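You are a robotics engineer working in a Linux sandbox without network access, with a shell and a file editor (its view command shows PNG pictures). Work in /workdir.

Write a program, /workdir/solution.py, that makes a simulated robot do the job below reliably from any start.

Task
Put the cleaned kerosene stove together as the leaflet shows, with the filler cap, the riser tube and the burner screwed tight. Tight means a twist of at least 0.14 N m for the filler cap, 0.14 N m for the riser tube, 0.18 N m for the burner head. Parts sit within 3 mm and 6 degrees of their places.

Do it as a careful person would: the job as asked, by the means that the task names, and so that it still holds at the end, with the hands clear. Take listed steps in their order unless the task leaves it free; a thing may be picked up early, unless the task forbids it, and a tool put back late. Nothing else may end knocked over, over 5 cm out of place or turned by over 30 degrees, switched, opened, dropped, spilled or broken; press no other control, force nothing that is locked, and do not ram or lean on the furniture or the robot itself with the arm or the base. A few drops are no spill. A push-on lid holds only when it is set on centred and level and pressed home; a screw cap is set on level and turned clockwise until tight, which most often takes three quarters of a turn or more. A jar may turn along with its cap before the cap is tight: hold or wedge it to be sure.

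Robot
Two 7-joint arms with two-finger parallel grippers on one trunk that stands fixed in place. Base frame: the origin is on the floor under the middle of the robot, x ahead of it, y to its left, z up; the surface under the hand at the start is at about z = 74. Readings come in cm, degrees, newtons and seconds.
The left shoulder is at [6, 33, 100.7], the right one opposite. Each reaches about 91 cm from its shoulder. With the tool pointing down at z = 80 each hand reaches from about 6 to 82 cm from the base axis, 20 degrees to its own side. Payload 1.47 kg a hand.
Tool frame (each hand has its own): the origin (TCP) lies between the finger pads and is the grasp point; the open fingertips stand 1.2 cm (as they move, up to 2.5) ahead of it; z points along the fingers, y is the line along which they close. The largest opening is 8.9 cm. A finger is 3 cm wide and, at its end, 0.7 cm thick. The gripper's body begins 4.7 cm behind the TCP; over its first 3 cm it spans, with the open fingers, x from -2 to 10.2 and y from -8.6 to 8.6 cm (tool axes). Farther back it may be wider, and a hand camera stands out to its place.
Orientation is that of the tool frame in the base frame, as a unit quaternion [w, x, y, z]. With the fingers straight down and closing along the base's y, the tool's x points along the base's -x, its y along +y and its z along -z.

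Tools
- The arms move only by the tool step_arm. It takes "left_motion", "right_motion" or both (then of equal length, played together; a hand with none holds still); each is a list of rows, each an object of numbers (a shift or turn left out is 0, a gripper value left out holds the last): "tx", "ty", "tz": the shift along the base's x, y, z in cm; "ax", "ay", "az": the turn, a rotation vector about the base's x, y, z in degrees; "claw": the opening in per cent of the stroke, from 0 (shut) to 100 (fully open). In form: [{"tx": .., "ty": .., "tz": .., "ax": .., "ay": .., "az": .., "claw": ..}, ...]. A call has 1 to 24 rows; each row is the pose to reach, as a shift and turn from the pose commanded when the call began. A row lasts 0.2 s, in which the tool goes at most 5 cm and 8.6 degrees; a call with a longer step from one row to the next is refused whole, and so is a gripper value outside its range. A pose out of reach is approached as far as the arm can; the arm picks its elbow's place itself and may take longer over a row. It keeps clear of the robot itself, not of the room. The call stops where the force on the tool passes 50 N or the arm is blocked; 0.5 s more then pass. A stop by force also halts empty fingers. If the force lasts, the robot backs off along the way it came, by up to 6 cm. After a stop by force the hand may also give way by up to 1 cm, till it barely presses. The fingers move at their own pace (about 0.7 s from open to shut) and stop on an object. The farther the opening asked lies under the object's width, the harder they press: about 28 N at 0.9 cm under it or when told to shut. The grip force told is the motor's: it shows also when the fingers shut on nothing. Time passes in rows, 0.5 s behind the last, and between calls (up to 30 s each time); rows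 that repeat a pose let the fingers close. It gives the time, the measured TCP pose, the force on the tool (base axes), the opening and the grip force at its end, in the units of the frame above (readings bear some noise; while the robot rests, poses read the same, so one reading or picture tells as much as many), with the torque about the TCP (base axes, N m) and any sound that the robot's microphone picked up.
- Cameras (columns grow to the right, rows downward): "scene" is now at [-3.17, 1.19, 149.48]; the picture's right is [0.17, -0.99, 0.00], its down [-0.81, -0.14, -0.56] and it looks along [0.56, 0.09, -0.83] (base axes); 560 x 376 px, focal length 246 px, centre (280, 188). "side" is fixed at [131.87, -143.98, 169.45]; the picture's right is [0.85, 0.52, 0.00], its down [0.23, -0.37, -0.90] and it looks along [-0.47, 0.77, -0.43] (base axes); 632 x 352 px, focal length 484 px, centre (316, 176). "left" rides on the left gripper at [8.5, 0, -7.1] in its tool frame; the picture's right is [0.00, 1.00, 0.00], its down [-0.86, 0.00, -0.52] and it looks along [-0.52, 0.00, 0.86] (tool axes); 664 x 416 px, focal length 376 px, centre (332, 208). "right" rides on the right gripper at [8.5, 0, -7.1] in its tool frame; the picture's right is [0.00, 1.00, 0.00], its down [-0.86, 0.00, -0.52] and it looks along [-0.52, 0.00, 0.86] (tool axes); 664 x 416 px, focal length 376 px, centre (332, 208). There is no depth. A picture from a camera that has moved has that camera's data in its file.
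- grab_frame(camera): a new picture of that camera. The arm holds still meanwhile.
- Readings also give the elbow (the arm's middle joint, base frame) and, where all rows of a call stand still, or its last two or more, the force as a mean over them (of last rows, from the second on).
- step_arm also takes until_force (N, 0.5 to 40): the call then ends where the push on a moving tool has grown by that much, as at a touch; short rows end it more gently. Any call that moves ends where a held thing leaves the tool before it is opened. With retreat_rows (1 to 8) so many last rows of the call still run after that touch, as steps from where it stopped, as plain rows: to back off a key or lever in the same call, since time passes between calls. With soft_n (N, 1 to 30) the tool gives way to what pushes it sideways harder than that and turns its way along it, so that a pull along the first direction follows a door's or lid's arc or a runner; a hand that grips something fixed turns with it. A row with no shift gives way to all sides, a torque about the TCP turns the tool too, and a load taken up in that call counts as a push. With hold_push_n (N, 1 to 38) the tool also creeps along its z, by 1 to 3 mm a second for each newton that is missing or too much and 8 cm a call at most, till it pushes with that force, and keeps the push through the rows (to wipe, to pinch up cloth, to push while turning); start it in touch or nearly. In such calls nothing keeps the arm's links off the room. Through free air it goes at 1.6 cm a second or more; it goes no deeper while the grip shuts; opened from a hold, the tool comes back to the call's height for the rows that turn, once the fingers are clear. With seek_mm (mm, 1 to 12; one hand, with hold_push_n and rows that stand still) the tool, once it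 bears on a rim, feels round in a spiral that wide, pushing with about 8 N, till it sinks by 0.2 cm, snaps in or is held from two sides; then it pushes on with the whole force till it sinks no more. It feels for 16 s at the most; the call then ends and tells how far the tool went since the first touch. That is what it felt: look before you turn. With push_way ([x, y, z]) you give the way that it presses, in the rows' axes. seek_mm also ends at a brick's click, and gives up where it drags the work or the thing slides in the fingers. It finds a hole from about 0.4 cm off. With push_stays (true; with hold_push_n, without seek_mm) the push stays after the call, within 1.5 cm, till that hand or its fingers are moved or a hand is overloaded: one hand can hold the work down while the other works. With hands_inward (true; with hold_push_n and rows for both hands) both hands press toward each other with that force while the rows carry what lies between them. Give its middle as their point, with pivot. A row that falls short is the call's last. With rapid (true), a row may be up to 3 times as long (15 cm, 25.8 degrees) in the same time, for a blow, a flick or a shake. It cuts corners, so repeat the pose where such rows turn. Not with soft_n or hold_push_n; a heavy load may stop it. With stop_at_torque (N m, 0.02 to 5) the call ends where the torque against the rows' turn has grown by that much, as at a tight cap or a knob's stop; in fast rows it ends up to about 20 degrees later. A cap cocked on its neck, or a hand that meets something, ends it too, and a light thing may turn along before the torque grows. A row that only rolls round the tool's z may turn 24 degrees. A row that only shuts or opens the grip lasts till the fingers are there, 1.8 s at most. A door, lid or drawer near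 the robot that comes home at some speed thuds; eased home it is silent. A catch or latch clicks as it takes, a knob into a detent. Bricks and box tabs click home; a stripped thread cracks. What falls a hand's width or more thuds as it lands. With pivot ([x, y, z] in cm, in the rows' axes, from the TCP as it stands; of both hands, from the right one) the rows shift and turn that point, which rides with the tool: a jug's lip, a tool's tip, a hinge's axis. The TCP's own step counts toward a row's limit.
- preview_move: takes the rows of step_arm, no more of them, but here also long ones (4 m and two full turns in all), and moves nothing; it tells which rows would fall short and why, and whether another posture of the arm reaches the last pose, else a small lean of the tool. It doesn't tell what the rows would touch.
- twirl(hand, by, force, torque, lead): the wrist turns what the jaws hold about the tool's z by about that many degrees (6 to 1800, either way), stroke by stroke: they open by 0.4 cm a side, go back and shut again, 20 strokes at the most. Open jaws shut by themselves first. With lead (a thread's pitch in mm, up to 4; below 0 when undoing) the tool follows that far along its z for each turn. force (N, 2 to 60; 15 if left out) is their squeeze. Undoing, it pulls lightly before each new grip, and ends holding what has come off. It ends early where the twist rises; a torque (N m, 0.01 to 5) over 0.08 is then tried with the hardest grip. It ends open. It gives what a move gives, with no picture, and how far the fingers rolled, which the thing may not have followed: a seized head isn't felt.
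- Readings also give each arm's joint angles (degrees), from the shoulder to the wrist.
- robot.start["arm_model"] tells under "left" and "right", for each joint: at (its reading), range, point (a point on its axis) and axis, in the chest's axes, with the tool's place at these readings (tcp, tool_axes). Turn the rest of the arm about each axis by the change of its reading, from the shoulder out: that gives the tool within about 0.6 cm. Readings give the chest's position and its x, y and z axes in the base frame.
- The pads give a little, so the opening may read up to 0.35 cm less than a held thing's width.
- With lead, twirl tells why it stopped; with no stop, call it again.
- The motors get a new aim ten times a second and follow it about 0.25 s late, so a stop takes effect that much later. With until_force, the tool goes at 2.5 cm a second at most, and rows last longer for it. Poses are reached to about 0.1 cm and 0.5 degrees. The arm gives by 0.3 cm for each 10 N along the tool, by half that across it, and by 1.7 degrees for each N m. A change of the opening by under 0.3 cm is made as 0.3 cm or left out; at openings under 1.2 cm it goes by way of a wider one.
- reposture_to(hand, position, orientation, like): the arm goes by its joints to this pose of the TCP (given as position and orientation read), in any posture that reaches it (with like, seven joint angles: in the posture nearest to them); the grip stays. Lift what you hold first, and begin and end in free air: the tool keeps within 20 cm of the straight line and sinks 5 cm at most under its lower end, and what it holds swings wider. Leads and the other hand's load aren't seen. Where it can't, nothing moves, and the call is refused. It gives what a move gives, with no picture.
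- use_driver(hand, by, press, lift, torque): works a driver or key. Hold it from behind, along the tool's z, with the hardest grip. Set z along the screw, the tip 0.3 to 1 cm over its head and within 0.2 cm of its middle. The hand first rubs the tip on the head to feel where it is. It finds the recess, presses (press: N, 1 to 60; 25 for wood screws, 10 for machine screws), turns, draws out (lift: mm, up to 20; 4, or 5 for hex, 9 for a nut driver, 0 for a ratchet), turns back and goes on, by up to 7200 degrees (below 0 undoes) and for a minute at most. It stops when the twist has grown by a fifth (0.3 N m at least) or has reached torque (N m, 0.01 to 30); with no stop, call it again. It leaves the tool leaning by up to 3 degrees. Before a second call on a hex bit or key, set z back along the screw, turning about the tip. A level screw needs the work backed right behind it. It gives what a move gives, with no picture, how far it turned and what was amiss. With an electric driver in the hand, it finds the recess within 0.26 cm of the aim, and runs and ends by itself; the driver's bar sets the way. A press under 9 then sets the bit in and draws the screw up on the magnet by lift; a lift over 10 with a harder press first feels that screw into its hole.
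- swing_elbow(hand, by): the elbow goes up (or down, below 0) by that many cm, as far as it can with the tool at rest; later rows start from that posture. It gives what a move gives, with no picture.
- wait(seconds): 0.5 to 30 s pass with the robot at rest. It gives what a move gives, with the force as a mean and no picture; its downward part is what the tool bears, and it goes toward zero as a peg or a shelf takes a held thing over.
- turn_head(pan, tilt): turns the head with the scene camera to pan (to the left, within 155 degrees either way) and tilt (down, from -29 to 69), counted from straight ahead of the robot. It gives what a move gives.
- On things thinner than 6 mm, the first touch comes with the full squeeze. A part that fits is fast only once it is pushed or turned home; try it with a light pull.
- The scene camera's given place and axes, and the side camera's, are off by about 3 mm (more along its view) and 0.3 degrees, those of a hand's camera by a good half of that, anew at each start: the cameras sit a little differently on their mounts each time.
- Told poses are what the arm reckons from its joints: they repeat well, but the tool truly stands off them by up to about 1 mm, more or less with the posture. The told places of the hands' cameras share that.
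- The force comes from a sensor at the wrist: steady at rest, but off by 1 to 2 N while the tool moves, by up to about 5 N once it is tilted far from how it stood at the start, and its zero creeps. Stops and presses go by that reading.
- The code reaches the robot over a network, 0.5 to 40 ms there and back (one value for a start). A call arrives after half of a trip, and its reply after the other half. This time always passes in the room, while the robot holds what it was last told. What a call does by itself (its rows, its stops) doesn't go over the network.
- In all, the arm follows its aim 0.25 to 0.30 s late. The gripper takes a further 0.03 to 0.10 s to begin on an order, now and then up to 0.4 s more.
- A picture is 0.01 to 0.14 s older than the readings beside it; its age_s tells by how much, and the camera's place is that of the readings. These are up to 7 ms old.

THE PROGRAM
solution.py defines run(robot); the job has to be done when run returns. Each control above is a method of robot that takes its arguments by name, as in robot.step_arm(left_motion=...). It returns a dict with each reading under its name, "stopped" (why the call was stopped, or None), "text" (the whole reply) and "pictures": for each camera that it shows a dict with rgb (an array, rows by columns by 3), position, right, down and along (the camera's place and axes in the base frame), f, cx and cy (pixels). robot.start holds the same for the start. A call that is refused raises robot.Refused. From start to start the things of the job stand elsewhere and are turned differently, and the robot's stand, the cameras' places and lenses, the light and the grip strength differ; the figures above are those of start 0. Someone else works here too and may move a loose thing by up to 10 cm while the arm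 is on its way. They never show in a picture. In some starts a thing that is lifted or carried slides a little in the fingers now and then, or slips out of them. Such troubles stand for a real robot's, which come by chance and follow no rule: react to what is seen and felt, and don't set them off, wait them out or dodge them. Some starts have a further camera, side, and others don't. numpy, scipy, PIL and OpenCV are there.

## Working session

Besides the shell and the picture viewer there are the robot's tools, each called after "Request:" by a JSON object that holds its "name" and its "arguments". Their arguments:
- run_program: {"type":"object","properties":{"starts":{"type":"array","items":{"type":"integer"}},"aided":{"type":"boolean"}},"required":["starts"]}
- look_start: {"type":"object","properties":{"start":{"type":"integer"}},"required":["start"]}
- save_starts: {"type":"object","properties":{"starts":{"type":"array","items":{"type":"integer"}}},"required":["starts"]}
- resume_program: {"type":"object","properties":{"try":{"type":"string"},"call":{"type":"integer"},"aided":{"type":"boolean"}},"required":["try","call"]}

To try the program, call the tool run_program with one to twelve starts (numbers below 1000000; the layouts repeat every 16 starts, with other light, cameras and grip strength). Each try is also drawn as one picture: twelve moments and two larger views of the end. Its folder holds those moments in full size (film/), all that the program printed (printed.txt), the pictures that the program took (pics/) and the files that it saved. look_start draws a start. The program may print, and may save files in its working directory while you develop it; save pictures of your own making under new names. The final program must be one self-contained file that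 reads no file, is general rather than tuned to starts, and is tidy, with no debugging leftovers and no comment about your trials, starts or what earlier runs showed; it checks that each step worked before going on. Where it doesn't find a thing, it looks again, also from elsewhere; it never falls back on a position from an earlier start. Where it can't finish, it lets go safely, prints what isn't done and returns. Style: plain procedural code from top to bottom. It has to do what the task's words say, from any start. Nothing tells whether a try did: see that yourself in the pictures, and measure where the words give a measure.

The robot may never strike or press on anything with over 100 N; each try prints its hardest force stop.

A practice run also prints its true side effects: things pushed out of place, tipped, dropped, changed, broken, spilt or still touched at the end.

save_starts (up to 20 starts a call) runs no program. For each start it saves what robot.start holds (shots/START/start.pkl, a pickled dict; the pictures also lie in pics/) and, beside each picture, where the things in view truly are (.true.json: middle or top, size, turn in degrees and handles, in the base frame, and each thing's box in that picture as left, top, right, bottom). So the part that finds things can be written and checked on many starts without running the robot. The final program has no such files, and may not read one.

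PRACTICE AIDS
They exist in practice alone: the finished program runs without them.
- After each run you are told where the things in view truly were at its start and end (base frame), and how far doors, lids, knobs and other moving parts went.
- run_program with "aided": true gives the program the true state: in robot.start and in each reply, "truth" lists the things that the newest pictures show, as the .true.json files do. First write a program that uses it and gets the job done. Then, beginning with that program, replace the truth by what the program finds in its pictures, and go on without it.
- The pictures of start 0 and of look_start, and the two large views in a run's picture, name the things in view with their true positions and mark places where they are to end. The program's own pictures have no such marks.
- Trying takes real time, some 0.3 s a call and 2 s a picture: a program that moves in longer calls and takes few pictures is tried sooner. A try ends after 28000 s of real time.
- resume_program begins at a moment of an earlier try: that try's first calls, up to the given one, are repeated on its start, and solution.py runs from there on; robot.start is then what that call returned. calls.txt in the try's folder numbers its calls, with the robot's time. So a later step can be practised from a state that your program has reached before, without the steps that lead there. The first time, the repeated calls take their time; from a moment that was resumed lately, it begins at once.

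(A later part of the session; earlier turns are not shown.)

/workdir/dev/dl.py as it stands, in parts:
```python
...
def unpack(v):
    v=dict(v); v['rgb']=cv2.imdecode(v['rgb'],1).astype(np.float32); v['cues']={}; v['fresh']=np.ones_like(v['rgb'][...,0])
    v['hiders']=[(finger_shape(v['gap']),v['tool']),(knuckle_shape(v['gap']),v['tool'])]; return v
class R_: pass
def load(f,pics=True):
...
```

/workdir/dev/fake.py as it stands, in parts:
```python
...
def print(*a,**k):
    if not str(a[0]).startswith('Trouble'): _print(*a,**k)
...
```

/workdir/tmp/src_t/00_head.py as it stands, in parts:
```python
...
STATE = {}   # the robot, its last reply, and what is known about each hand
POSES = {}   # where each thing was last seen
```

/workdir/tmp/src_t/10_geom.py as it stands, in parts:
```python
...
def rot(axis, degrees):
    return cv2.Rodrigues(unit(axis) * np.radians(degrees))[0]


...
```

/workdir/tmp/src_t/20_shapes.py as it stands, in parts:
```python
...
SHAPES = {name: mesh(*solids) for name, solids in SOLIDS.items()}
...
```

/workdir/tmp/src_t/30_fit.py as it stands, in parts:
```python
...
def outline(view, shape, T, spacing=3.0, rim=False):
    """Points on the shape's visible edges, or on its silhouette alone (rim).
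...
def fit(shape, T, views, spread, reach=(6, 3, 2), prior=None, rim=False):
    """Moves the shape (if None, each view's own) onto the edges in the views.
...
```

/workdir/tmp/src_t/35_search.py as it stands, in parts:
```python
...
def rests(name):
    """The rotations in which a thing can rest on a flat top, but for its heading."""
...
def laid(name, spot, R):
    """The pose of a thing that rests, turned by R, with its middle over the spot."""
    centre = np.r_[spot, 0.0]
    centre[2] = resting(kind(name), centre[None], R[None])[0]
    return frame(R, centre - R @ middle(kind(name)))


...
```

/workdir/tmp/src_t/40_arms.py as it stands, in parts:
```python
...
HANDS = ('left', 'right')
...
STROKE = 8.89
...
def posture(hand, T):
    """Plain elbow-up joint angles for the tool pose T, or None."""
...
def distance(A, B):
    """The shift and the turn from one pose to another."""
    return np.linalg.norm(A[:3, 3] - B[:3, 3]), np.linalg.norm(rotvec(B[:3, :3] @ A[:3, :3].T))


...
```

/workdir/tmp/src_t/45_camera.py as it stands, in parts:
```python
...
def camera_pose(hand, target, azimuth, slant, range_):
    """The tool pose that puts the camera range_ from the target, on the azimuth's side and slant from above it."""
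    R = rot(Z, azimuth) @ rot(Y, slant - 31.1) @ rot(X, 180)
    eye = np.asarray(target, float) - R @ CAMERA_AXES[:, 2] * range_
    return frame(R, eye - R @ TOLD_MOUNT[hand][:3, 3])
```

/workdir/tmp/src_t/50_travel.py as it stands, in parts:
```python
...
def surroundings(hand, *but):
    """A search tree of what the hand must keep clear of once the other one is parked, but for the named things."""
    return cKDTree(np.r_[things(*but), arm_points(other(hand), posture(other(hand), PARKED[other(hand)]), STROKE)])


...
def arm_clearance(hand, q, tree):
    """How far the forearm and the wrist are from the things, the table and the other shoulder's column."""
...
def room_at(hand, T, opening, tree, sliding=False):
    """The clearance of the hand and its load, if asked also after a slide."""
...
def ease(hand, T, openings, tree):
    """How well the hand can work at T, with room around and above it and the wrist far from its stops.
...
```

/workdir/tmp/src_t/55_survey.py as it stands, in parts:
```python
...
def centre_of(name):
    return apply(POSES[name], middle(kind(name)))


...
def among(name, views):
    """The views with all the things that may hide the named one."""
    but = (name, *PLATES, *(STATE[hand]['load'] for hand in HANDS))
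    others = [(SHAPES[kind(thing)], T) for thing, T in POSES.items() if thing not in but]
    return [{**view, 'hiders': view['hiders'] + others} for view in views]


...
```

```bash
cd /workdir && cat src/70_mount.py src/80_run.py; cat dev/build.sh; cat dev/dbg.py; ls dev; cat tmp/w9.py
```

```text
# ------------------------------------------------------------------ mounting

ORDER = ('filler cap', 'pump plunger', 'riser tube', 'spirit cup', 'burner head', 'flame ring', 'flame cap', *LEGS, 'pan ring')
RISER = CENTRE_NECK @ shift(0, 0, 0.05)
BURNER = RISER @ shift(0, 0, 3.68)
# For each part: its place in the tank's frame, how far above that it first meets what takes it,
# and how far above that it comes to rest when it is only set on.
SEATS = {'filler cap': (FILLER_NECK, 1.0, 0.52), 'pump plunger': (PUMP_MOUTH @ shift(0, 0, -3.96), 3.96, 0),
         'riser tube': (RISER, 0.95, 0.48), 'spirit cup': (RISER @ shift(0, 0, 3.4), 1.29, 0),
         'burner head': (BURNER, 1.01, 0.42), 'flame ring': (BURNER @ shift(0, 0, 3.48), 1.4, 0),
         'flame cap': (BURNER @ shift(0, 0, 4.2), 0.7, 0), 'pan ring': (shift(0, 0, 19.22), 1.41, 0),
         **{name: (place @ shift(0, 0, -3.5), 3.5, 0) for name, place in zip(LEGS, SOCKETS)}}
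TWISTS = {'filler cap': 0.14, 'riser tube': 0.14, 'burner head': 0.18}
PITCH = 0.15


def seat(name):
    return POSES['tank'] @ SEATS[name][0]


def rest_on_seat(name):
    return seat(name) @ shift(0, 0, SEATS[name][2])


def lookout(hand, name, P, rolls):
    """A tool pose that holds the load above P, turned by one of the rolls, with the seat in the picture; None if there is none.

    One from which the fingers hide nearly all of the stove is the last resort.
    """
    entry, rest = SEATS[name][1:]
    hover = entry - rest + np.clip(0.8 + 1.6 * np.abs(SHAPES[kind(name)]['V'][:, 1]).max(), slack(name) + 1, 5.5)
    tree, stove, blind = cKDTree(obstacles(hand)), stove_shape(), []
    for ahead, back in ((0, 0), (0, 3), (4, 6), (-4, 6), (8, 9), (-8, 9)):
        for roll in rolls:
            T = carry_to(hand, P @ turn(Z, roll) @ shift(0, 0, hover)) @ shift(ahead, 0, -back)
            view = {**STATE['overview'][0], 'T': T @ STATE[hand]['mount'], 'hiders': in_the_way(hand, T)}
            x, y, depth = apply(np.linalg.inv(view['T']) @ seat(name), [0, 0, entry])
            if abs(x) < 0.7 * depth and abs(y) < 0.42 * depth and room_at(hand, T, gap(hand), tree) > 0.9 and not mishaps(hand, T):
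                q = posture(hand, T)
                if q is not None and arm_clearance(hand, q, tree) > 1:
                    if len(outline(view, stove, POSES['tank'])[0]) > 60:
                        return T
                    blind.append(T)
    return blind[0] if blind else None


def aim(hand, name):
    """Hovers over the seat and looks at it and the load from two sides. Returns the pose at which the load will rest."""
    for _ in range(3):
        engage(hand)
        ways, views = ways_to_put(hand, rest_on_seat(name)), []
        for rolls in ((70, -70, 45, -45, 25, -25), (0,)) if ways else ():
            T = lookout(hand, name, ways[0], rolls)
            if T is not None:
                go(hand, T)
                views.append(look(hand))
                if in_hand(hand, views[-1]) < 0.22:
                    raise Trouble('the %s is not seen in the fingers' % name)
        if not views:
            raise Trouble('the %s cannot be brought to its place as it is held' % name)
        place = np.linalg.inv(POSES['tank']) @ ways[0]
        if find_stove(views):
            return POSES['tank'] @ place
        seek_stove()
    raise Trouble('the place of the %s was not found' % name)


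def put(hand, name):
    """Sets the load onto its seat and lets go."""
    goal = aim(hand, name)
    insert(hand, goal, SEATS[name][1] - SEATS[name][2])
    POSES[name] = goal
    STATE['mounted'].append(name)


def sits(name):
    """Whether a part was last seen straight and centred on its seat, and no higher than when it is set on."""
    off = np.linalg.inv(seat(name)) @ POSES[name]
    askew = angle(off[:3, 2], Z) if name in PROFILES else distance(off, np.eye(4))[1]
    centred, raised = np.linalg.norm(off[:2, 3]) < (0.2 if name == 'pan ring' else 0.32), off[2, 3] - SEATS[name][2]
    log('CHECK', name, off[:3, 3], round(askew, 1))
    return centred and -1.5 < raised <= 0.3 and askew <= (5.5 if raised > 0 else 9)


def inspect(name, views):
    """Checks by sight that a part sits on its seat. Returns how high above it."""
    place = np.linalg.inv(POSES['tank']) @ POSES[name]
    if not find_stove(views, name):
        seek_stove()
        raise Trouble('the stove has been moved')
    expected = POSES['tank'] @ place
    POSES[name], support = refit(name, expected, views)
    log('  support', round(support, 2))
    if not sits(name) or support < (0.38 if name in LEGS else 0.25):
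        STATE['mounted'].remove(name)
        raise Trouble('the %s does not sit in its place' % name)
    height = (np.linalg.inv(seat(name)) @ POSES[name])[2, 3]
    if name in PROFILES:
        POSES[name] = expected
    return height


def holds(hand, tree):
    """The ways to hold the tank by a leg's socket or by the empty pump tube, as (ease, tool pose, width)."""
    ways = []
    for roll in (0, 180):
        for lean in (5, 15, 25, 35, 50, 65):
            tip = shift(0.6 - 1.544 * np.cos(np.radians(lean)), 0, -1.7) @ turn(Y, -lean) @ turn(X, 180) @ turn(Z, roll)
            ways += [(place @ tip @ shift(0, 0, -fingertip(1.2)), 1.2) for place in SOCKETS]
    if 'pump plunger' not in STATE['mounted']:
        ways += [(PUMP_MOUTH @ grasp('tank', (2.14, -0.9, 0.7, ()), lean, roll), 2.14)
                 for lean in (-40, 0, 40) for roll in range(0, 360, 45)]
    ways = [(ease(hand, POSES['tank'] @ T, (width + 1.8, width + 0.5), tree), POSES['tank'] @ T, width) for T, width in ways]
    return [way for way in ways if way[0] is not None]


def plan_turning(name):
    """Chooses the hand that turns a part, its first grasp, how far it can turn, and how the other hand holds the tank."""
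    grip, tree, plans = GRIPS[name][0], cKDTree(things(name)), []
    turned = [grasp(name, grip, 0, -roll) for roll in range(0, 360, 15)]
    for hand in HANDS:
        merits = [ease(hand, seat(name) @ G, (grip[0] + 0.9, grip[0]), tree) for G in turned]
        usable = [(k, seat(name) @ G, posture(hand, seat(name) @ G)) for k, G in enumerate(turned) if merits[k] is not None]
        for merit, hold, width in holds(other(hand), tree):
            arm, scores = cKDTree(arm_points(other(hand), posture(other(hand), hold), width + 1.8)), np.full(len(turned), -9.0)
            for k, T, q in usable:
                room = min(arm_clearance(hand, q, arm), *(clearance(shift(0, 0, up) @ T, grip[0] + 2, arm.data) for up in (0, 6, 14)))
                scores[k] = merits[k] + 0.1 * min(room, 3) if room > 1.2 else -9
            for steps in (12, 10, 8, 6, 4):
                least = np.min([np.roll(scores, -k) for k in range(steps + 1)], 0)
                plans.append((merit + least.max() + steps / 20, hand, turned[np.argmax(least)], 15 * steps, hold, width))
    best = max(plans, key=lambda plan: plan[0], default=[-9])
    if best[0] < -5:
        raise Trouble('the tank cannot be held while the %s is turned' % name)
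    log('turning', round(best[0], 2), best[1], round(heading((seat(name) @ best[2])[:3, 0])), best[3], best[4][:3, 3], best[4][:3, 2], best[5])
    return best[1:]


def hold_tank(hand, T, width):
    """Shuts the hand on the tank at T, after a look at the tank from close by."""
    engage(hand)
    own = np.linalg.inv(POSES['tank']) @ T
    go(hand, T @ shift(0, 0, -5), width + 4)
    if not find_stove([look(hand)]):
        seek_stove()
        raise Trouble('the stove has been moved')
    T = POSES['tank'] @ own
    move(hand, T @ shift(0, 0, -3), opening=width + 1.8)
    STATE[hand]['holds tank'] = True
    move(hand, T, 1.0, until_force=4)
    set_gap(hand, width - 0.9)
    if abs(gap(hand) - width) > 0.4:
        raise Trouble('the fingers missed the tank')


def release_tank(hand):
    set_gap(hand, gap(hand) + 1.8)
    move(hand, tool(hand) @ shift(0, 0, -5))
    STATE[hand]['holds tank'] = False


def twist(hand):
    return reading(hand, 'wrist_torque')[2]


def roll_tool(hand, degrees, pace, **options):
    """Rolls the tool about its own z at pace degrees a row; clockwise from above. Returns why it was stopped, or None."""
    shares = np.linspace(0, 1, int(abs(degrees) / pace) + 2)[1:]
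    return play(hand, [row(spin=tool(hand)[:3, 2] * degrees * share) for share in shares], **options)['stopped']


def stroke(hand, span, pace, wanted):
    """Turns what the jaws hold clockwise by span, or till it resists with the wanted twist.

    Returns how far it went and the twist that it met.
    """
    start, zero, felt = tool(hand), twist(hand), [0.0]
    resisted = roll_tool(hand, span, pace, stop_at_torque=0.1)
    while resisted and distance(start, tool(hand))[1] < span + 5 and np.mean(felt[-2:]) < wanted and felt[-1] < 1.15 * wanted:
        play(hand, [row(spin=(0, 0, -2))] * 2)
        felt.append(twist(hand) - zero)
        resisted = len(felt) < 20 and max(felt[-3:]) > 0.05
    log('   twist', np.array(felt[1:]))
    return distance(start, tool(hand))[1], max(np.mean(felt[-2:]), felt[-1] / 1.15)


def tighten(name):
    """Screws a part that sits on its stud tight, stroke by stroke, while the other hand holds the tank."""
    hand, G, span, *hold = plan_turning(name)
    width, wanted, views, met = GRIPS[name][0][0], 1.4 * TWISTS[name], [], [0]
    hold_tank(other(hand), *hold)
    for aside in (-min(span, 90), 0):
        go(hand, seat(name) @ shift(0, 0, 6) @ turn(Z, aside) @ G, width + 2)
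        views.append(look(hand))
    inspect(name, views)
    height = (np.linalg.inv(seat(name)) @ POSES[name])[2, 3]
    move(hand, seat(name) @ shift(0, 0, height + 2) @ G, opening=width + 0.9)
    while height > -0.5 and len(met) < 30 and met[-1] < wanted and sum(felt > 1.1 * TWISTS[name] for felt in met) < 3:
        move(hand, seat(name) @ shift(0, 0, max(height, 0)) @ G)
        set_gap(hand, width - 1)
        if abs(gap(hand) - width) > 0.4:
            break
        free = height - PITCH * span / 360 > SEATS[name][2] - 0.36
        turned, felt = stroke(hand, span if free else min(span, 135), 20 if free else 6, wanted)
        height, met = height - PITCH * turned / 360, met + [felt]
        POSES[name] = seat(name) @ shift(0, 0, max(height, 0))
        set_gap(hand, width + 0.9)
        if felt < wanted:
            roll_tool(hand, -turned, 22)
    set_gap(hand, width + 0.9)
    move(hand, shift(0, 0, 6) @ tool(hand))
    engage(other(hand))
    release_tank(other(hand))
    log('tightened', name, np.array(met), 'height', round(height, 2))
    if max(met) < 1.1 * TWISTS[name]:
        raise Trouble('the %s is not tight' % name)
    POSES[name] = seat(name)


def pick_up(name):
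    """Finds a part and takes it so that it can be put in its place, if need be after pushing it or setting it down anew.

    Returns the hand, or None if the part has fallen into its place, where the fingers cannot get at it.
    """
    for _ in range(6):
        sight(name)
        plan, place = route(name, rest_on_seat(name))
        if plan is None and sits(name):
            STATE['mounted'].append(name)
            return None
        if plan is None:
            nudge(name)
            continue
        log('plan', plan['hand'], round(plan['merit'], 2), plan['width'], round(plan['opening'], 1), 'tilt', round(angle((plan['pose'] @ plan['grasp'])[:3, 2], -Z)), 'lean', grasps(name)[plan['number']][0], place is not None)
        STATE['tried'][name, plan['hand'], plan['number']] += 1
        engage(plan['hand'])
        take(name, plan)
        if place is None:
            return plan['hand']
        lay_down(plan['hand'], [place] + places_to_lay(name))
    raise Trouble('the %s could not be taken in a way that suits its place' % name)


def mount(name):
    """Takes a part, from wherever it is, to its place on the stove, fixes it there and checks it."""
    hand = next((hand for hand in HANDS if STATE[hand]['load'] == name), None)
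    if not hand and name not in STATE['mounted']:
        hand = pick_up(name)
    if hand:
        put(hand_over(hand) if sideways(name, STATE[hand]['grip']) else hand, name)
        checkpoint('put ' + name)
    if name in TWISTS:
        tighten(name)
    if inspect(name, look_at(name)) > 0.3:
        raise Trouble('the %s is not home' % name)
    checkpoint('done ' + name)
# ------------------------------------------------------------------- the job


def free_hands():
    """Lays down what the hands hold and lets go of the tank."""
    for hand in HANDS:
        if STATE[hand]['holds tank']:
            park(other(hand))
            release_tank(hand)
        if STATE[hand]['load']:
            lay_down(hand, places_to_lay(STATE[hand]['load']))


def persist(step, *arguments, tries=7):
    """Does a step, again and again if there is trouble. Returns the last trouble, or None once it has worked.

    The hands are freed before the first try and every third one.
    A fit or a search that has nothing to go by ends in a ValueError or an IndexError.
    """
    for attempt in range(tries):
        try:
            if attempt % 3 == 0 or any(STATE[hand]['holds tank'] for hand in HANDS):
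                free_hands()
            step(*arguments)
            return None
        except (Trouble, STATE['robot'].Refused, ValueError, IndexError) as trouble:
            print('Trouble: %s.' % trouble)
            log('TROUBLE', trouble)
            last = trouble
    return last


def assemble(left):
    """Mounts the parts in order and strikes each off the list. A leg that will not go on may wait for the other legs."""
    postponed = set()
    while left:
        name = left[0]
        if not persist(mount, name):
            left.remove(name)
        elif name in LEGS and left[1] in LEGS and name not in postponed:
            postponed.add(name)
            left.insert(-1, left.pop(0))
        else:
            return


def clear_hands():
    """Parks the hands. A load that could not be laid down elsewhere is first lowered straight down till it touches."""
    for hand in HANDS:
        if STATE[hand]['load']:
            lowest = apply(tool(hand) @ STATE[hand]['grip'], POINTS[kind(STATE[hand]['load'])])[:, 2].min()
            move(hand, shift(0, 0, TABLE - 0.5 - lowest) @ tool(hand), 1.0, until_force=3)
            let_go(hand)
    for hand in HANDS:
        park(hand)


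def run(robot):
    STATE.update(robot=robot, now=robot.start, clutter=NOTHING, surveys=0, engaged='right',
                 mounted=[], taken=set(), fallen={}, lost=set(), tried=Counter())
    for hand in HANDS:
        STATE[hand] = {'bias': np.eye(4), 'mount': TOLD_MOUNT[hand], 'sent': told_pose(hand), 'missed': [],
                       'load': None, 'holds tank': False}
    for hand in HANDS:
        move(hand, shift(0, 0, max(0, 108 - tool(hand)[2, 3])) @ tool(hand))
    left = list(ORDER)
    if not persist(survey, tries=4):
        checkpoint('surveyed')
        assemble(left)
    persist(clear_hands, tries=3)
    print('Not done: %s.' % ', '.join(left) if left else 'The stove is put together.')
#!/bin/bash
# usage: build.sh [dev files appended]; with none, the logging lines are stripped
cd /workdir; python3 - "$@" <<'P'
import glob,sys,re
s='\n\n\n'.join(open(f).read().strip('\n') for f in sorted(glob.glob('src/*.py'))+['dev/'+a for a in sys.argv[1:]])+'\n'
if not sys.argv[1:]:
    s=re.sub(r'(?m)^ +(log|note|checkpoint)\(.*\n','',s)
open('solution.py','w').write(s)
compile(s,'solution.py','exec')
P
# ---- development only: checkpoints, logging and overlays
import pickle, os, glob, time
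np.set_printoptions(precision=2, suppress=True, linewidth=200)
DBG = {'calls': 0, 'views': [], 'n': 0, 'log': open('log.txt', 'w')}
def log(*a): print(*a, file=DBG['log'], flush=True)
def note(name, merit):
    log('  seen', name, round(float(merit), 2), apply(POSES[name], middle(kind(name))).round(2), 'tilt', round(angle(POSES[name][:3, 2], Z), 1), round(heading(POSES[name][:3, 0]), 1) if name not in PROFILES else '')
def _flush():
    for k, v in DBG['views']:
        keep = {a: b for a, b in v.items() if isinstance(a, str) and a not in ('hiders', 'fresh', 'cues')}
        keep['rgb'] = cv2.imencode('.png', np.clip(v['rgb'] + .5, 0, 255).astype(np.uint8))[1]
        poses = dict(POSES)
        for h in HANDS:
            if STATE[h]['load'] and h == v['hand']: poses[STATE[h]['load']] = v['tool'] @ STATE[h]['grip']
        pickle.dump((keep, poses, v.get('load')), open('v%03d.pkl' % k, 'wb'))
    DBG['views'] = []
_call, _look = call, look
def call(control, **a):
    _flush()
    DBG['calls'] += 1
    try:
        return _call(control, **a)
    except STATE['robot'].Refused as e:
        DBG['calls'] -= 1; log('   REFUSED', control, str(e)[:150])
        if control == 'reposture_to':
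            h = a['hand']; s = told_pose(h); R = Rotation.from_quat(np.roll(a['orientation'], -1)).as_matrix()
            why = STATE['robot'].preview_move(**{h + '_motion': [row(a['position'] - s[:3, 3], rotvec(R @ s[:3, :3].T))]})['text']
            log('      from', reading(h, 'joint angles').round(), 'to', np.round(a['like']), np.round(a['position'], 1), R[:, 2], why[:260])
        control = None; raise
    finally:
        if control:
            r = STATE['now']
            h = a.get('hand') or ('left' if 'left_motion' in a else 'right')
            opts = {k: v for k, v in a.items() if k not in ('hand', 'left_motion', 'right_motion', 'position', 'orientation', 'like', 'push_way')}
            log('%d %s %s %s p%s f%s m%s g%.2f/%.0f %s' % (DBG['calls'], control[:4], h[0], opts or '', reading(h, 'position'), reading(h, 'force').round(1), reading(h, 'wrist_torque'), gap(h), reading(h, 'grasp_force'), (r['stopped'] or '')[:90]), *([reading(h, 'joint angles').round(), 'asked', np.round(a['like'])] if 'like' in a and np.abs(reading(h, 'joint angles') - a['like']).max() > 15 else []))
            if 'seek_mm' in a or 'sound' in r['text'] or 'heard' in r['text']: log('     TEXT', [l for l in r['text'].split('\n') if not l.startswith(('left_', 'right_', 'chest', 'head', 'time'))])
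def look(hand):
    _flush()
    v = _look(hand); DBG['calls'] += 1; v['gap'] = gap(hand); v['load'] = STATE[hand]['load']
    DBG['views'].append((DBG['calls'], v)); log(DBG['calls'], 'look', hand)
    return v
def checkpoint(label):
    _flush()
    log('== checkpoint', label, 'call', DBG['calls'], 't', STATE['now']['time_s'], time.strftime('%H:%M:%S'))
    pickle.dump(({k: v for k, v in STATE.items() if k not in ('robot', 'now', 'overview')}, POSES, DBG['calls'], {k: STATE['robot'].start[k] for k in ('arm_model', 'chest position')}), open('cp_%s.pkl' % label.replace(' ', '_'), 'wb'))
def begin(robot, cp):
    STATE.update(robot=robot, now=robot.start)
    s, p, DBG['calls'], st = pickle.load(open(glob.glob('/workdir/runs/' + cp)[0], 'rb'))
    STATE.update(s); POSES.update(p)
    for k in st: robot.start.setdefault(k, st[k])
_run = run
def run(robot):
    try: _run(robot)
    finally: _flush()
_roll = roll_tool
def roll_tool(hand, degrees, pace, **o):
    try: return _roll(hand, degrees, pace, **o)
    except STATE['robot'].Refused: return _roll(hand, degrees, 8.4, **o)
L
ba.py
base.py
build.sh
crop.py
data.py
dbg.py
dl.py
drop.py
droplegs.py
e1.py
e2.py
e3.py
e4.py
e5.py
e6.py
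e7.py
e8.py
e9.py
ed.py
exp1.py
exp2.py
fake.py
falltest.py
far.py
kin.py
lab.py
legtest.py
lint.py
m_common.py
m_fing.py
m_parts.py
m_tank.py
m_tank2.py
mkscenes.py
only.py
only_filler.py
push.py
raw.py
selfcol.py
show.py
stress.py
sv.py
t_plan.py
t_rack.py
t_search.py
t_show.py
t_survey.py
tight.py
tight2.py
tumble.py
vz.py
exec(open('/workdir/dev/dl.py').read())
run='/workdir/runs/041_start7'
s,p,_,st=pickle.load(open(run+'/cp_put_filler_cap.pkl','rb')); STATE.update(s); POSES.update(p); r=R_(); r.start=st; STATE['robot']=r
L=lambda k: unpack(pickle.load(open(f'{run}/v{k:03d}.pkl','rb'))[0])
print(sorted(f[-7:-4] for f in glob.glob(run+'/v[12]*.pkl'))[:22])
old=POSES['rack']; print('old',centre_of('rack'),heading(old[:3,0]))
T,m=candidates('rack',[L(203),L(205)],TOP)[0]; print(apply(T,middle('rack')),heading(T[:3,0]),m)
legs=cKDTree(np.vstack([apply(POSES[n],POINTS[kind(n)]) for n in LEGS]))
for k in (111,118,124):
    v=L(k); q=posture('left',v['tool']); T,_,J=forward('left',q); print(k,v['tool'][:3,3].round(),v['tool'][:3,2].round(2),q.round(),'arm',round(arm_clearance('left',q,legs),1),'hand',round(clearance(T,2.8,legs.data),1),J[3:].round().tolist())
```

```bash
cd /workdir && dev/build.sh && python3 dev/lint.py; wc -l solution.py; cat dev/dl.py; cat tmp/w8.py; for d in runs/0[34]*; do n=$(ls $d/v*.pkl 2>/dev/null | wc -l); [ $n -gt 0 ] && echo -n "$(basename $d):$n "; done; df -h /workdir | tail -1
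```

```text
2242 lines; longest 140
unused top ['run']
2241 solution.py
exec(open('/workdir/dev/data.py').read())
def log(*a): pass
def note(*a): pass
def unpack(v):
    v=dict(v); v['rgb']=cv2.imdecode(v['rgb'],1).astype(np.float32); v['cues']={}; v['fresh']=np.ones_like(v['rgb'][...,0])
    v['hiders']=[(finger_shape(v['gap']),v['tool']),(knuckle_shape(v['gap']),v['tool'])]; return v
class R_: pass
def load(f,pics=True):
    d=pickle.load(open(glob.glob('/workdir/runs/'+f)[0] if f[0]!='/' else f,'rb'))
    POSES.clear(); POSES.update(d['poses']); STATE.update(d['state']); r=R_(); r.start=d['start']; STATE['robot']=r
    name=d['name']; known=[centre_of(l) for l in LEGS if l!=name]
    ts=[t for t in d['truth'] if t['name']==('stove leg' if name in LEGS else name)]
    if name in LEGS: ts=sorted(ts,key=lambda t:-min(np.linalg.norm(k-t['centre']) for k in known))
    d['true']=ts[0] if ts else None
    if not pics: return d
    V=[unpack(v) for v in d['views']]; B=[unpack(v) for v in d['before']]; STATE['overview']=B
    return d,V,B
DROPS=sorted(glob.glob('/workdir/runs/027_*/drop*.pkl'))
exec(open('/workdir/dev/dl.py').read())
def show(name):
    t0=time.time(); plan,place=route(name,rest_on_seat(name))
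    print(name,centre_of(name),'out',way_out(name,POSES[name]),'%.0fs'%(time.time()-t0), plan and (plan['hand'],round(plan['merit'],2),grasps(name)[plan['number']][0],plan['width'],(plan['pose']@plan['grasp'])[:3,2:].T.round(1).tolist()), place is not None and place[:3,3])
    if plan is None:
        try: h,T,w=plan_push(name); print('   push',h,T[:3,3],w)
        except Trouble as e: print('  ',e)
if sys.argv[1]=='0':
    d=load('040_start206/drop0471.pkl',False); STATE['now']={}; POSES['second leg']=np.load('/workdir/tmp/T206.npy'); show('second leg')
    for f in '039_start9/drop0842 032_start133/drop0297'.split(): pass
else:
    s,p,_,st=pickle.load(open('/workdir/runs/040_start199/cp_done_filler_cap.pkl','rb')); STATE.update(s); POSES.update(p); r=R_(); r.start=st; STATE['robot']=r
    n='pump plunger'; rest=[R for R in rests(n) if abs(R[2,2])<.5][0]
    for yaw in (0,90,180,270):
        POSES[n]=laid(n,np.array([69.2,66.2]),rot(Z,yaw)@rest); show(n)
030_start48:89 030_start50:99 030_start52:76 030_start53:72 030_start56:89 030_start61:87 031_start112:115 031_start115:30 031_start116:94 031_start118:98 031_start121:118 031_start122:94 031_start125:98 031_start126:97 032_start129:193 032_start130:154 032_start133:115 032_start135:141 032_start139:183 032_start143:137 033_start146:126 033_start147:136 033_start148:136 033_start151:78 034_start146:42 034_start148:33 034_start149:23 034_start152:48 034_start153:18 034_start156:33 037_start171:94 037_start173:102 037_start174:94 038_start187:102 038_start189:107 038_start190:94 038_start191:94 038_start192:94 038_start193:103 038_start194:98 038_start195:105 038_start196:45 038_start197:124 039_start1:304 039_start14:324 039_start196:238 039_start2:234 039_start8:475 039_start9:253 040_start198:94 040_start199:81 040_start200:99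 040_start201:128 040_start202:94 040_start203:94 040_start204:120 040_start205:99 040_start206:218 040_start207:118 040_start208:94 040_start209:139 041_start199:79 041_start7:58 /dev/vda        252G   14G   68G  17% /
```

```bash
cd /workdir && grep -n "seen\|TROUBLE\|checkpoint\|guess" runs/041_start199/log.txt | tail -40; ls runs/041_start199/*.pkl | tail -30
```

```text
317:   guess False [73.89 49.2  75.27] [-0.72  0.7   0.03] 0.61 0.64 0.64
318:   guess False [73.8  49.08 75.41] [-0.68  0.73 -0.03] 0.41 0.53 0.53
319:   guess False [72.07 52.39 77.6 ] [-0.11 -0.44 -0.89] 0.19 0.35 0.35
320:   guess False [69.8  52.88 75.1 ] [ 0.76 -0.64  0.07] 0.2 0.37 0.37
327:   guess True [73.92 49.19 75.25] [-0.72  0.69  0.04] 0.49 0.66 0.66
328:   guess False [73.92 49.19 75.26] [-0.72  0.69  0.04] 0.49 0.66 0.66
329:   guess False [73.92 49.19 75.26] [-0.72  0.69  0.04] 0.48 0.66 0.66
330:   guess False [73.97 49.26 75.13] [-0.74  0.67  0.09] 0.39 0.63 0.63
331:   guess False [73.91 49.19 75.26] [-0.72  0.7   0.04] 0.49 0.66 0.66
332:   guess False [69.93 53.06 75.43] [ 0.72 -0.69 -0.02] 0.17 0.38 0.38
333:   guess False [73.89 49.14 75.19] [-0.7   0.71  0.06] 0.44 0.61 0.61
334:   guess False [69.83 52.89 75.18] [ 0.76 -0.65  0.05] 0.17 0.38 0.38
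335:   guess False [69.82 52.94 75.46] [ 0.76 -0.65 -0.03] 0.17 0.38 0.38
341:  seen pump plunger 0.55 [73.95 49.19 75.09] tilt 84.0 
353:TROUBLE the pump plunger slipped out of the fingers
382:   guess True [73.97 30.87 75.21] [-0.46 -0.89  0.04] 0.55 0.64 0.64
383:   guess True [71.47 28.59 77.73] [ 0.46 -0.07 -0.88] 0.27 0.51 0.51
384:   guess False [60.79 32.14 94.08] [0.15 0.98 0.16] 0.02 0.0 0.0
385:   guess False [73.96 30.87 75.23] [-0.46 -0.89  0.04] 0.55 0.64 0.64
386:   guess False [71.53 28.63 77.52] [ 0.48 -0.04 -0.88] 0.25 0.51 0.51
387:   guess False [71.9  28.   77.72] [ 0.33  0.18 -0.93] 0.3 0.51 0.51
388:TROUBLE neither hand can look at the pump plunger
417:   guess True [73.98 30.86 75.26] [-0.46 -0.89  0.04] 0.52 0.59 0.59
418:   guess True [71.38 28.84 77.73] [ 0.5  -0.08 -0.86] 0.3 0.46 0.46
419:   guess False [60.72 32.2  94.28] [0.13 0.97 0.22] 0.02 -0.0 -0.0
420:   guess False [73.98 30.88 75.21] [-0.46 -0.89  0.04] 0.5 0.62 0.62
421:   guess False [71.83 28.62 76.99] [ 0.48 -0.03 -0.88] 0.24 0.51 0.51
422:   guess False [72.08 28.1  77.41] [ 0.32  0.16 -0.93] 0.29 0.5 0.5
432:   guess True [74.1  30.87 75.2 ] [-0.46 -0.89  0.03] 0.5 0.62 0.62
433:   guess False [74.11 30.87 75.2 ] [-0.46 -0.89  0.03] 0.48 0.63 0.63
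434:   guess False [74.11 30.87 75.19] [-0.46 -0.89  0.03] 0.48 0.62 0.62
435:   guess False [74.07 30.91 75.23] [-0.43 -0.9   0.  ] 0.45 0.6 0.6
436:   guess False [73.45 31.09 75.78] [-0.25 -0.96 -0.14] 0.24 0.46 0.46
437:   guess False [71.82 26.68 77.44] [ 0.32  0.59 -0.74] 0.18 0.37 0.37
438:   guess False [73.26 30.97 76.16] [-0.18 -0.93 -0.31] 0.23 0.43 0.43
439:   guess False [71.26 28.26 77.69] [ 0.54  0.07 -0.84] 0.15 0.38 0.38
440:   guess False [72.24 27.99 77.34] [ 0.28  0.22 -0.93] 0.16 0.36 0.36
441:TROUBLE neither hand can look at the pump plunger
442:TROUBLE neither hand can look at the pump plunger
443:TROUBLE neither hand can look at the pump plunger
runs/041_start199/v220.pkl
runs/041_start199/v223.pkl
runs/041_start199/v226.pkl
runs/041_start199/v229.pkl
runs/041_start199/v232.pkl
runs/041_start199/v234.pkl
runs/041_start199/v237.pkl
runs/041_start199/v240.pkl
runs/041_start199/v248.pkl
runs/041_start199/v250.pkl
runs/041_start199/v252.pkl
runs/041_start199/v255.pkl
runs/041_start199/v258.pkl
runs/041_start199/v261.pkl
runs/041_start199/v264.pkl
runs/041_start199/v267.pkl
runs/041_start199/v270.pkl
runs/041_start199/v273.pkl
runs/041_start199/v276.pkl
runs/041_start199/v278.pkl
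runs/041_start199/v280.pkl
runs/041_start199/v283.pkl
runs/041_start199/v286.pkl
runs/041_start199/v289.pkl
runs/041_start199/v292.pkl
runs/041_start199/v295.pkl
runs/041_start199/v298.pkl
runs/041_start199/v301.pkl
runs/041_start199/v306.pkl
runs/041_start199/v310.pkl
```

```bash
cd /workdir && export OMP_NUM_THREADS=1 && cat > tmp/w10.py <<'E'
exec(open('/workdir/dev/dl.py').read())
run='/workdir/runs/041_start199'
s,p,_,st=pickle.load(open(run+'/cp_done_filler_cap.pkl','rb')); STATE.update(s); POSES.update(p); r=R_(); r.start=st; STATE['robot']=r
n='pump plunger'; rest=[R for R in rests(n) if abs(R[2,2])<.5][0]
print({k:centre_of(k).round().tolist() for k in POSES})
c=STATE['clutter'][:-1]; print('clutter', len(c))
lab=ndimage.label(np.histogram2d(c[:,0],c[:,1],[np.arange(29,107,2),np.arange(-71,71,2)])[0]>0)[0]
for k in range(1,lab.max()+1):
    i,j=np.nonzero(lab==k); m=(c[:,0]>=30+2*i.min())&(c[:,0]<=30+2*i.max())&(c[:,1]>=-70+2*j.min())&(c[:,1]<=-70+2*j.max()); print(c[m].min(0),c[m].max(0))
POSES[n]=laid(n,np.array([74,30.8]),rot(Z,-117)@rest)
for hand in HANDS:
    tree=surroundings(hand)
    for az in range(-180,180,30):
        out=[]
        for farther,flatter in ((0, 0), (5, -10), (0, 15), (11, -20), (8, 20), (0, 30), (18, -25), (28, -25),(15,0),(25,0),(20,15),(30,15)):
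            T=camera_pose(hand,centre_of(n),az,35+flatter,22+farther)
            room=room_at(hand,T,STROKE,tree); q=posture(hand,T)
            e=ease(hand,T,[STROKE],tree)
            out.append('room' if room<=2.2 else 'reach' if q is None else 'arm' if arm_clearance(hand,q,tree)<1 else 'back' if e is None else '%.2f'%e)
        print(hand,az,out)
E
python3 tmp/w10.py
```

```text
{'rack': [57.0, 38.0, 76.0], 'tank': [58.0, 13.0, 80.0], 'pan ring': [64.0, -15.0, 76.0], 'board': [56.0, -15.0, 75.0], 'first leg': [59.0, 36.0, 84.0], 'second leg': [54.0, 36.0, 84.0], 'third leg': [48.0, 36.0, 84.0], 'filler cap': [63.0, 17.0, 82.0], 'spirit cup': [43.0, -15.0, 75.0], 'burner head': [43.0, -6.0, 77.0], 'riser tube': [47.0, -26.0, 76.0], 'flame cap': [51.0, -18.0, 76.0], 'flame ring': [52.0, -7.0, 76.0], 'pump plunger': [61.0, 43.0, 78.0]}
clutter 2121
[ 76.  -46.   74.5] [ 92.  -10.  102.5]
[78.  28.  74.5] [ 90.   36.  102.5]
[92.  -2.  74.5] [100.    4.  102.5]
left -180 ['room', 'room', 'room', 'room', 'room', 'room', 'reach', 'reach', 'reach', 'reach', '-0.09', '-0.00']
left -150 ['room', 'room', 'room', 'room', 'room', 'room', 'reach', 'reach', '0.06', '0.09', '0.14', '0.17']
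left -120 ['room', 'room', '0.10', 'room', '0.12', 'room', 'room', 'reach', '0.14', '0.15', '0.16', '0.17']
left -90 ['room', 'room', 'room', 'room', 'reach', 'room', 'room', 'reach', 'reach', 'reach', 'reach', 'reach']
left -60 ['room', 'room', 'room', 'room', 'reach', 'room', 'room', 'reach', 'reach', 'reach', 'room', 'room']
left -30 ['room', 'room', 'room', 'room', 'room', 'room', 'room', 'reach', 'room', 'reach', 'reach', 'reach']
left 0 ['room', 'room', 'room', 'room', 'room', 'room', 'room', 'reach', 'room', 'reach', 'reach', 'reach']
left 30 ['room', 'room', 'room', 'room', 'room', 'room', 'room', 'reach', 'room', 'reach', 'reach', 'reach']
left 60 ['room', 'room', 'room', 'room', 'room', 'room', 'room', 'reach', 'room', 'reach', 'reach', 'reach']
left 90 ['room', 'room', 'room', 'room', 'back', '0.04', 'room', 'reach', 'reach', 'reach', 'reach', 'reach']
left 120 ['room', 'room', 'room', 'room', 'room', 'room', 'room', 'reach', '0.13', '0.15', '0.16', '0.17']
left 150 ['room', 'room', 'room', 'room', 'room', 'room', 'reach', 'reach', '0.04', '0.07', '0.13', '0.16']
right -180 ['room', 'room', 'room', 'room', 'room', 'room', 'reach', 'reach', 'reach', 'reach', 'reach', 'reach']
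right -150 ['room', 'room', 'room', 'room', 'room', 'room', 'reach', 'reach', 'reach', 'reach', '-0.16', '-0.09']
right -120 ['room', 'room', 'reach', 'room', '-0.26', 'room', 'room', 'reach', 'reach', 'reach', '-0.14', '-0.06']
right -90 ['room', 'room', 'room', 'room', 'reach', 'room', 'room', 'reach', 'reach', 'reach', 'reach', 'reach']
right -60 ['room', 'room', 'room', 'room', 'reach', 'room', 'room', 'reach', 'reach', 'reach', 'room', 'room']
right -30 ['room', 'room', 'room', 'room', 'room', 'room', 'room', 'reach', 'room', 'reach', 'reach', 'reach']
right 0 ['room', 'room', 'room', 'room', 'room', 'room', 'room', 'reach', 'room', 'reach', 'reach', 'reach']
right 30 ['room', 'room', 'room', 'room', 'room', 'room', 'room', 'reach', 'room', 'reach', 'reach', 'reach']
right 60 ['room', 'room', 'room', 'room', 'room', 'room', 'room', 'reach', 'room', 'reach', 'reach', 'reach']
right 90 ['room', 'room', 'room', 'room', 'reach', 'reach', 'room', 'reach', 'reach', 'reach', 'reach', 'reach']
right 120 ['room', 'room', 'room', 'room', 'room', 'room', 'room', 'reach', 'reach', 'reach', 'reach', 'reach']
right 150 ['room', 'room', 'room', 'room', 'room', 'room', 'reach', 'reach', 'reach', 'reach', 'reach', 'reach']
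```

```bash
cd /workdir && export OMP_NUM_THREADS=1 && cat > tmp/w11.py <<'E'
exec(open('/workdir/dev/dl.py').read())
# support of the rack's outline in single views
import collections
res=[]
for run in sorted(glob.glob('/workdir/runs/040_*')+glob.glob('/workdir/runs/041_start7')+glob.glob('/workdir/runs/038_start19[0-4]')):
    for f in sorted(glob.glob(run+'/v*.pkl'))[8:60]:
        v,poses,ld=pickle.load(open(f,'rb'))
        if ld or 'rack' not in poses: continue
        v=unpack(v); POSES.clear(); POSES.update(poses)
        for h in HANDS: STATE[h]={'load':None}
        vs=among('rack',[v]); n=len(outline(vs[0],SHAPES['rack blocks'],POSES['rack'])[0])
        if n<30: continue
        T,s=fit(SHAPES['rack blocks'],POSES['rack'],vs,[0.3,0.3,0.1,0.1,0.1,1],(6,3,2))
        T2,s2=fit(SHAPES['rack'],POSES['rack'],vs,[0.3,0.3,0.1,0.1,0.1,1],(6,3,2))
        res.append((run[-12:],f[-7:-4],n,round(s,2),round(s2,2),round(distance(T,POSES['rack'])[0],2)))
    print(run[-12:],[(r[1],r[2],r[3],r[4]) for r in res if r[0]==run[-12:]],flush=True)
E
timeout 550 python3 tmp/w11.py | sed 's/np.float64//g; s/[()]//g' | cut -c1-900
```

```text
038_start190 ['051', 53, 0.8, 0.64, '058', 63, 0.78, 0.6, '060', 128, 0.69, 0.61, '110', 251, 0.83, 0.71, '112', 236, 0.85, 0.72, '115', 234, 0.82, 0.7, '118', 374, 0.85, 0.66, '121', 369, 0.82, 0.58, '142', 144, 0.85, 0.7, '173', 51, 0.76, 0.6, '185', 183, 0.73, 0.7, '235', 226, 0.83, 0.7, '237', 222, 0.85, 0.71, '261', 223, 0.85, 0.72, '263', 217, 0.84, 0.71, '287', 62, 0.77, 0.62, '296', 174, 0.77, 0.73, '347', 204, 0.84, 0.72, '349', 224, 0.85, 0.74, '373', 202, 0.87, 0.76, '375', 182, 0.85, 0.71]
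038_start191 ['052', 42, 0.85, 0.56, '059', 246, 0.74, 0.61, '061', 106, 0.79, 0.68, '112', 303, 0.86, 0.71, '114', 134, 0.62, 0.5, '119', 316, 0.75, 0.64, '121', 305, 0.78, 0.7, '124', 336, 0.78, 0.63, '146', 257, 0.77, 0.63, '148', 262, 0.78, 0.61, '178', 173, 0.82, 0.68, '185', 244, 0.8, 0.62, '236', 107, 0.88, 0.73, '238', 62, 0.89, 0.7, '260', 63, 0.91, 0.73, '262', 291, 0.84, 0.72, '289', 175, 0.83, 0.69, '294', 212, 0.82, 0.68, '347', 86, 0.87, 0.68, '349', 48, 0.9, 0.67, '373', 106, 0.91, 0.82]
038_start192 ['054', 53, 0.69, 0.68, '061', 203, 0.67, 0.61, '115', 270, 0.71, 0.59, '117', 221, 0.69, 0.68, '120', 147, 0.66, 0.59, '122', 248, 0.73, 0.52, '125', 178, 0.7, 0.61, '144', 208, 0.68, 0.56, '146', 149, 0.7, 0.6, '178', 110, 0.8, 0.59, '184', 163, 0.66, 0.59, '238', 179, 0.79, 0.69, '264', 261, 0.68, 0.63, '266', 54, 0.68, 0.57, '290', 109, 0.78, 0.59, '296', 243, 0.71, 0.64, '349', 220, 0.69, 0.6, '351', 201, 0.69, 0.63, '374', 253, 0.69, 0.65, '376', 219, 0.71, 0.61]
038_start193 ['050', 73, 0.7, 0.53, '105', 240, 0.7, 0.57, '107', 219, 0.71, 0.6, '110', 38, 0.78, 0.58, '113', 162, 0.73, 0.61, '118', 153, 0.76, 0.75, '137', 95, 0.75, 0.6, '192', 68, 0.68, 0.53, '251', 170, 0.71, 0.65, '253', 231, 0.74, 0.62, '295', 206, 0.79, 0.7, '320', 35, 0.76, 0.53, '378', 171, 0.71, 0.69]
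038_start194 ['049', 146, 0.81, 0.69, '055', 124, 0.72, 0.59, '113', 246, 0.63, 0.47, '116', 370, 0.72, 0.62, '119', 416, 0.75, 0.57, '138', 238, 0.69, 0.57, '178', 214, 0.7, 0.58, '246', 94, 0.81, 0.74, '248', 252, 0.78, 0.68, '272', 259, 0.71, 0.61, '274', 58, 0.67, 0.5, '300', 127, 0.71, 0.62, '306', 66, 0.83, 0.7, '356', 219, 0.73, 0.64, '358', 240, 0.71, 0.62, '381', 234, 0.73, 0.66, '383', 216, 0.72, 0.63]
040_start198 ['051', 243, 0.82, 0.71, '111', 175, 0.89, 0.77, '113', 171, 0.88, 0.74, '116', 220, 0.74, 0.65, '119', 344, 0.88, 0.73, '122', 405, 0.86, 0.63, '141', 146, 0.9, 0.75, '143', 170, 0.86, 0.74, '180', 149, 0.85, 0.73, '188', 220, 0.73, 0.6, '249', 265, 0.88, 0.77, '251', 89, 0.92, 0.78, '273', 221, 0.87, 0.78, '304', 222, 0.92, 0.8, '357', 201, 0.86, 0.77, '359', 240, 0.89, 0.83, '383', 228, 0.9, 0.83, '385', 184, 0.88, 0.77]
040_start199 ['054', 132, 0.79, 0.65, '061', 198, 0.86, 0.78, '113', 234, 0.83, 0.72, '115', 139, 0.84, 0.72, '120', 363, 0.85, 0.64, '122', 326, 0.86, 0.61, '127', 460, 0.86, 0.63, '135', 330, 0.84, 0.67, '137', 283, 0.84, 0.66, '140', 161, 0.87, 0.68, '143', 132, 0.84, 0.66, '149', 199, 0.83, 0.72, '165', 249, 0.88, 0.66, '168', 363, 0.84, 0.63, '171', 164, 0.88, 0.66, '174', 132, 0.83, 0.64, '180', 200, 0.84, 0.72, '195', 247, 0.88, 0.67, '198', 363, 0.83, 0.64, '201', 165, 0.89, 0.67, '204', 132, 0.82, 0.66, '210', 204, 0.84, 0.72, '225', 248, 0.87, 0.66, '228', 364, 0.84, 0.64, '231', 164, 0.86, 0.66, '234', 132, 0.82, 0.66, '240', 200, 0.83, 0.72]
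040_start200 ['051', 150, 0.78, 0.69, '111', 227, 0.81, 0.68, '113', 54, 0.85, 0.64, '116', 256, 0.84, 0.59, '118', 290, 0.82, 0.64, '121', 277, 0.82, 0.61, '140', 225, 0.83, 0.73, '142', 232, 0.81, 0.71, '192', 230, 0.8, 0.71, '248', 235, 0.8, 0.67, '250', 229, 0.81, 0.76, '272', 259, 0.8, 0.71, '296', 115, 0.78, 0.68, '304', 36, 0.87, 0.72, '357', 217, 0.81, 0.69, '359', 245, 0.81, 0.72]
040_start201 ['120', 151, 0.78, 0.61, '127', 291, 0.82, 0.74, '130', 276, 0.86, 0.61, '133', 48, 0.79, 0.64, '151', 217, 0.87, 0.75, '153', 224, 0.83, 0.77, '171', 168, 0.87, 0.7, '174', 219, 0.79, 0.64, '180', 205, 0.92, 0.73, '233', 135, 0.87, 0.76, '288', 159, 0.8, 0.66, '314', 178, 0.9, 0.76, '316', 195, 0.86, 0.76]
040_start202 ['056', 255, 0.78, 0.7, '058', 48, 0.73, 0.69, '111', 234, 0.78, 0.66, '113', 198, 0.8, 0.69, '117', 244, 0.76, 0.55, '119', 222, 0.75, 0.64, '122', 215, 0.81, 0.69, '142', 199, 0.79, 0.66, '144', 105, 0.84, 0.65, '177', 245, 0.78, 0.71, '185', 50, 0.78, 0.66, '240', 238, 0.8, 0.67, '242', 270, 0.79, 0.7, '265', 266, 0.81, 0.73, '267', 240, 0.81, 0.68, '290', 162, 0.79, 0.67, '297', 89, 0.8, 0.75, '350', 233, 0.81, 0.69, '352', 274, 0.79, 0.72, '376', 216, 0.8, 0.7, '378', 155, 0.87, 0.81]
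040_start203 ['053', 75, 0.68, 0.64, '060', 145, 0.79, 0.62, '133', 136, 0.87, 0.71, '137', 274, 0.71, 0.53, '141', 119, 0.75, 0.6, '160', 198, 0.8, 0.7, '162', 211, 0.8, 0.67, '198', 221, 0.82, 0.69, '258', 224, 0.7, 0.59, '282', 237, 0.81, 0.67, '315', 240, 0.82, 0.68, '371', 220, 0.7, 0.64, '395', 270, 0.81, 0.7]
040_start204 ['051', 122, 0.81, 0.67, '058', 95, 0.9, 0.68, '108', 245, 0.83, 0.75, '110', 273, 0.82, 0.71, '114', 175, 0.79, 0.65, '116', 238, 0.86, 0.66, '119', 121, 0.83, 0.58, '147', 107, 0.87, 0.73, '181', 127, 0.83, 0.68, '250', 224, 0.84, 0.74, '252', 203, 0.87, 0.72, '275', 215, 0.87, 0.72, '303', 82, 0.83, 0.65, '312', 96, 0.9, 0.82, '366', 207, 0.84, 0.75, '368', 219, 0.87, 0.73, '384', 34, 0.94, 0.66, '388', 209, 0.88, 0.71, '391', 150, 0.64, 0.61, '394', 65, 0.81, 0.65]
040_start205 ['051', 155, 0.86, 0.66, '107', 168, 0.81, 0.65, '109', 161, 0.85, 0.73, '111', 253, 0.83, 0.67, '113', 363, 0.86, 0.66, '117', 335, 0.88, 0.72, '137', 214, 0.8, 0.73, '139', 237, 0.8, 0.69, '167', 146, 0.84, 0.7, '173', 203, 0.74, 0.68, '227', 184, 0.8, 0.69, '229', 168, 0.74, 0.67, '253', 237, 0.8, 0.77, '255', 257, 0.84, 0.71, '257', 64, 0.83, 0.62, '259', 35, 0.81, 0.65, '279', 52, 0.7, 0.49, '308', 141, 0.87, 0.73, '314', 46, 0.08, 0.69, '366', 245, 0.83, 0.71, '368', 232, 0.81, 0.78]
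040_start206 ['068', 69, 0.63, 0.51, '075', 58, 0.84, 0.66, '077', 126, 0.77, 0.66, '127', 252, 0.72, 0.61, '129', 234, 0.76, 0.63, '132', 254, 0.74, 0.59, '135', 374, 0.77, 0.59, '138', 370, 0.73, 0.46, '159', 142, 0.75, 0.63, '194', 48, 0.67, 0.51, '206', 172, 0.8, 0.73, '258', 222, 0.72, 0.58, '260', 222, 0.74, 0.59, '283', 221, 0.75, 0.62, '309', 69, 0.64, 0.51, '318', 182, 0.84, 0.78, '369', 206, 0.73, 0.6, '371', 226, 0.75, 0.64]
040_start207 ['062', 46, 0.78, 0.57, '069', 237, 0.77, 0.65, '071', 96, 0.8, 0.58, '122', 300, 0.79, 0.69, '124', 135, 0.44, 0.44, '129', 318, 0.8, 0.67, '131', 309, 0.83, 0.73, '134', 338, 0.84, 0.67, '156', 247, 0.81, 0.67, '158', 256, 0.79, 0.64, '189', 178, 0.77, 0.66, '196', 245, 0.82, 0.66, '251', 111, 0.84, 0.71, '253', 58, 0.85, 0.66, '275', 115, 0.85, 0.78, '304', 181, 0.78, 0.66, '309', 205, 0.85, 0.71, '362', 88, 0.82, 0.63, '364', 43, 0.84, 0.59]
040_start208 ['054', 54, 0.76, 0.64, '061', 195, 0.83, 0.75, '114', 270, 0.83, 0.72, '116', 219, 0.85, 0.79, '119', 143, 0.75, 0.72, '121', 232, 0.85, 0.66, '124', 187, 0.87, 0.67, '143', 200, 0.79, 0.69, '145', 150, 0.85, 0.74, '178', 115, 0.85, 0.64, '184', 169, 0.84, 0.69, '248', 176, 0.86, 0.75, '275', 253, 0.83, 0.74, '277', 233, 0.82, 0.72, '301', 104, 0.86, 0.56, '307', 218, 0.85, 0.74, '362', 219, 0.8, 0.71, '364', 196, 0.85, 0.75, '389', 258, 0.83, 0.76, '391', 224, 0.85, 0.75]
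040_start209 ['050', 36, 0.85, 0.63, '105', 242, 0.87, 0.78, '107', 219, 0.9, 0.75, '111', 45, 0.91, 0.68, '114', 165, 0.85, 0.7, '119', 135, 0.72, 0.72, '138', 90, 0.71, 0.55, '187', 66, 0.85, 0.66, '248', 167, 0.86, 0.78, '250', 234, 0.89, 0.78, '296', 36, 0.62, 0.47, '321', 35, 0.86, 0.63, '379', 176, 0.87, 0.81]
s/041_start7 ['049', 165, 0.71, 0.54, '052', 132, 0.74, 0.52, '058', 207, 0.7, 0.58, '136', 133, 0.11, 0.07, '143', 207, 0.0, 0.0, '197', 217, 0.03, 0.02, '199', 147, 0.03, 0.02, '203', 363, 0.0, 0.03, '205', 323, 0.0, 0.01, '208', 282, 0.0, 0.02, '210', 374, 0.0, 0.01, '212', 220, 0.0, 0.02, '215', 98, 0.01, 0.04, '218', 98, 0.01, 0.01, '221', 179, 0.0, 0.01, '238', 286, 0.66, 0.57, '240', 364, 0.72, 0.57, '244', 303, 0.51, 0.5]
```

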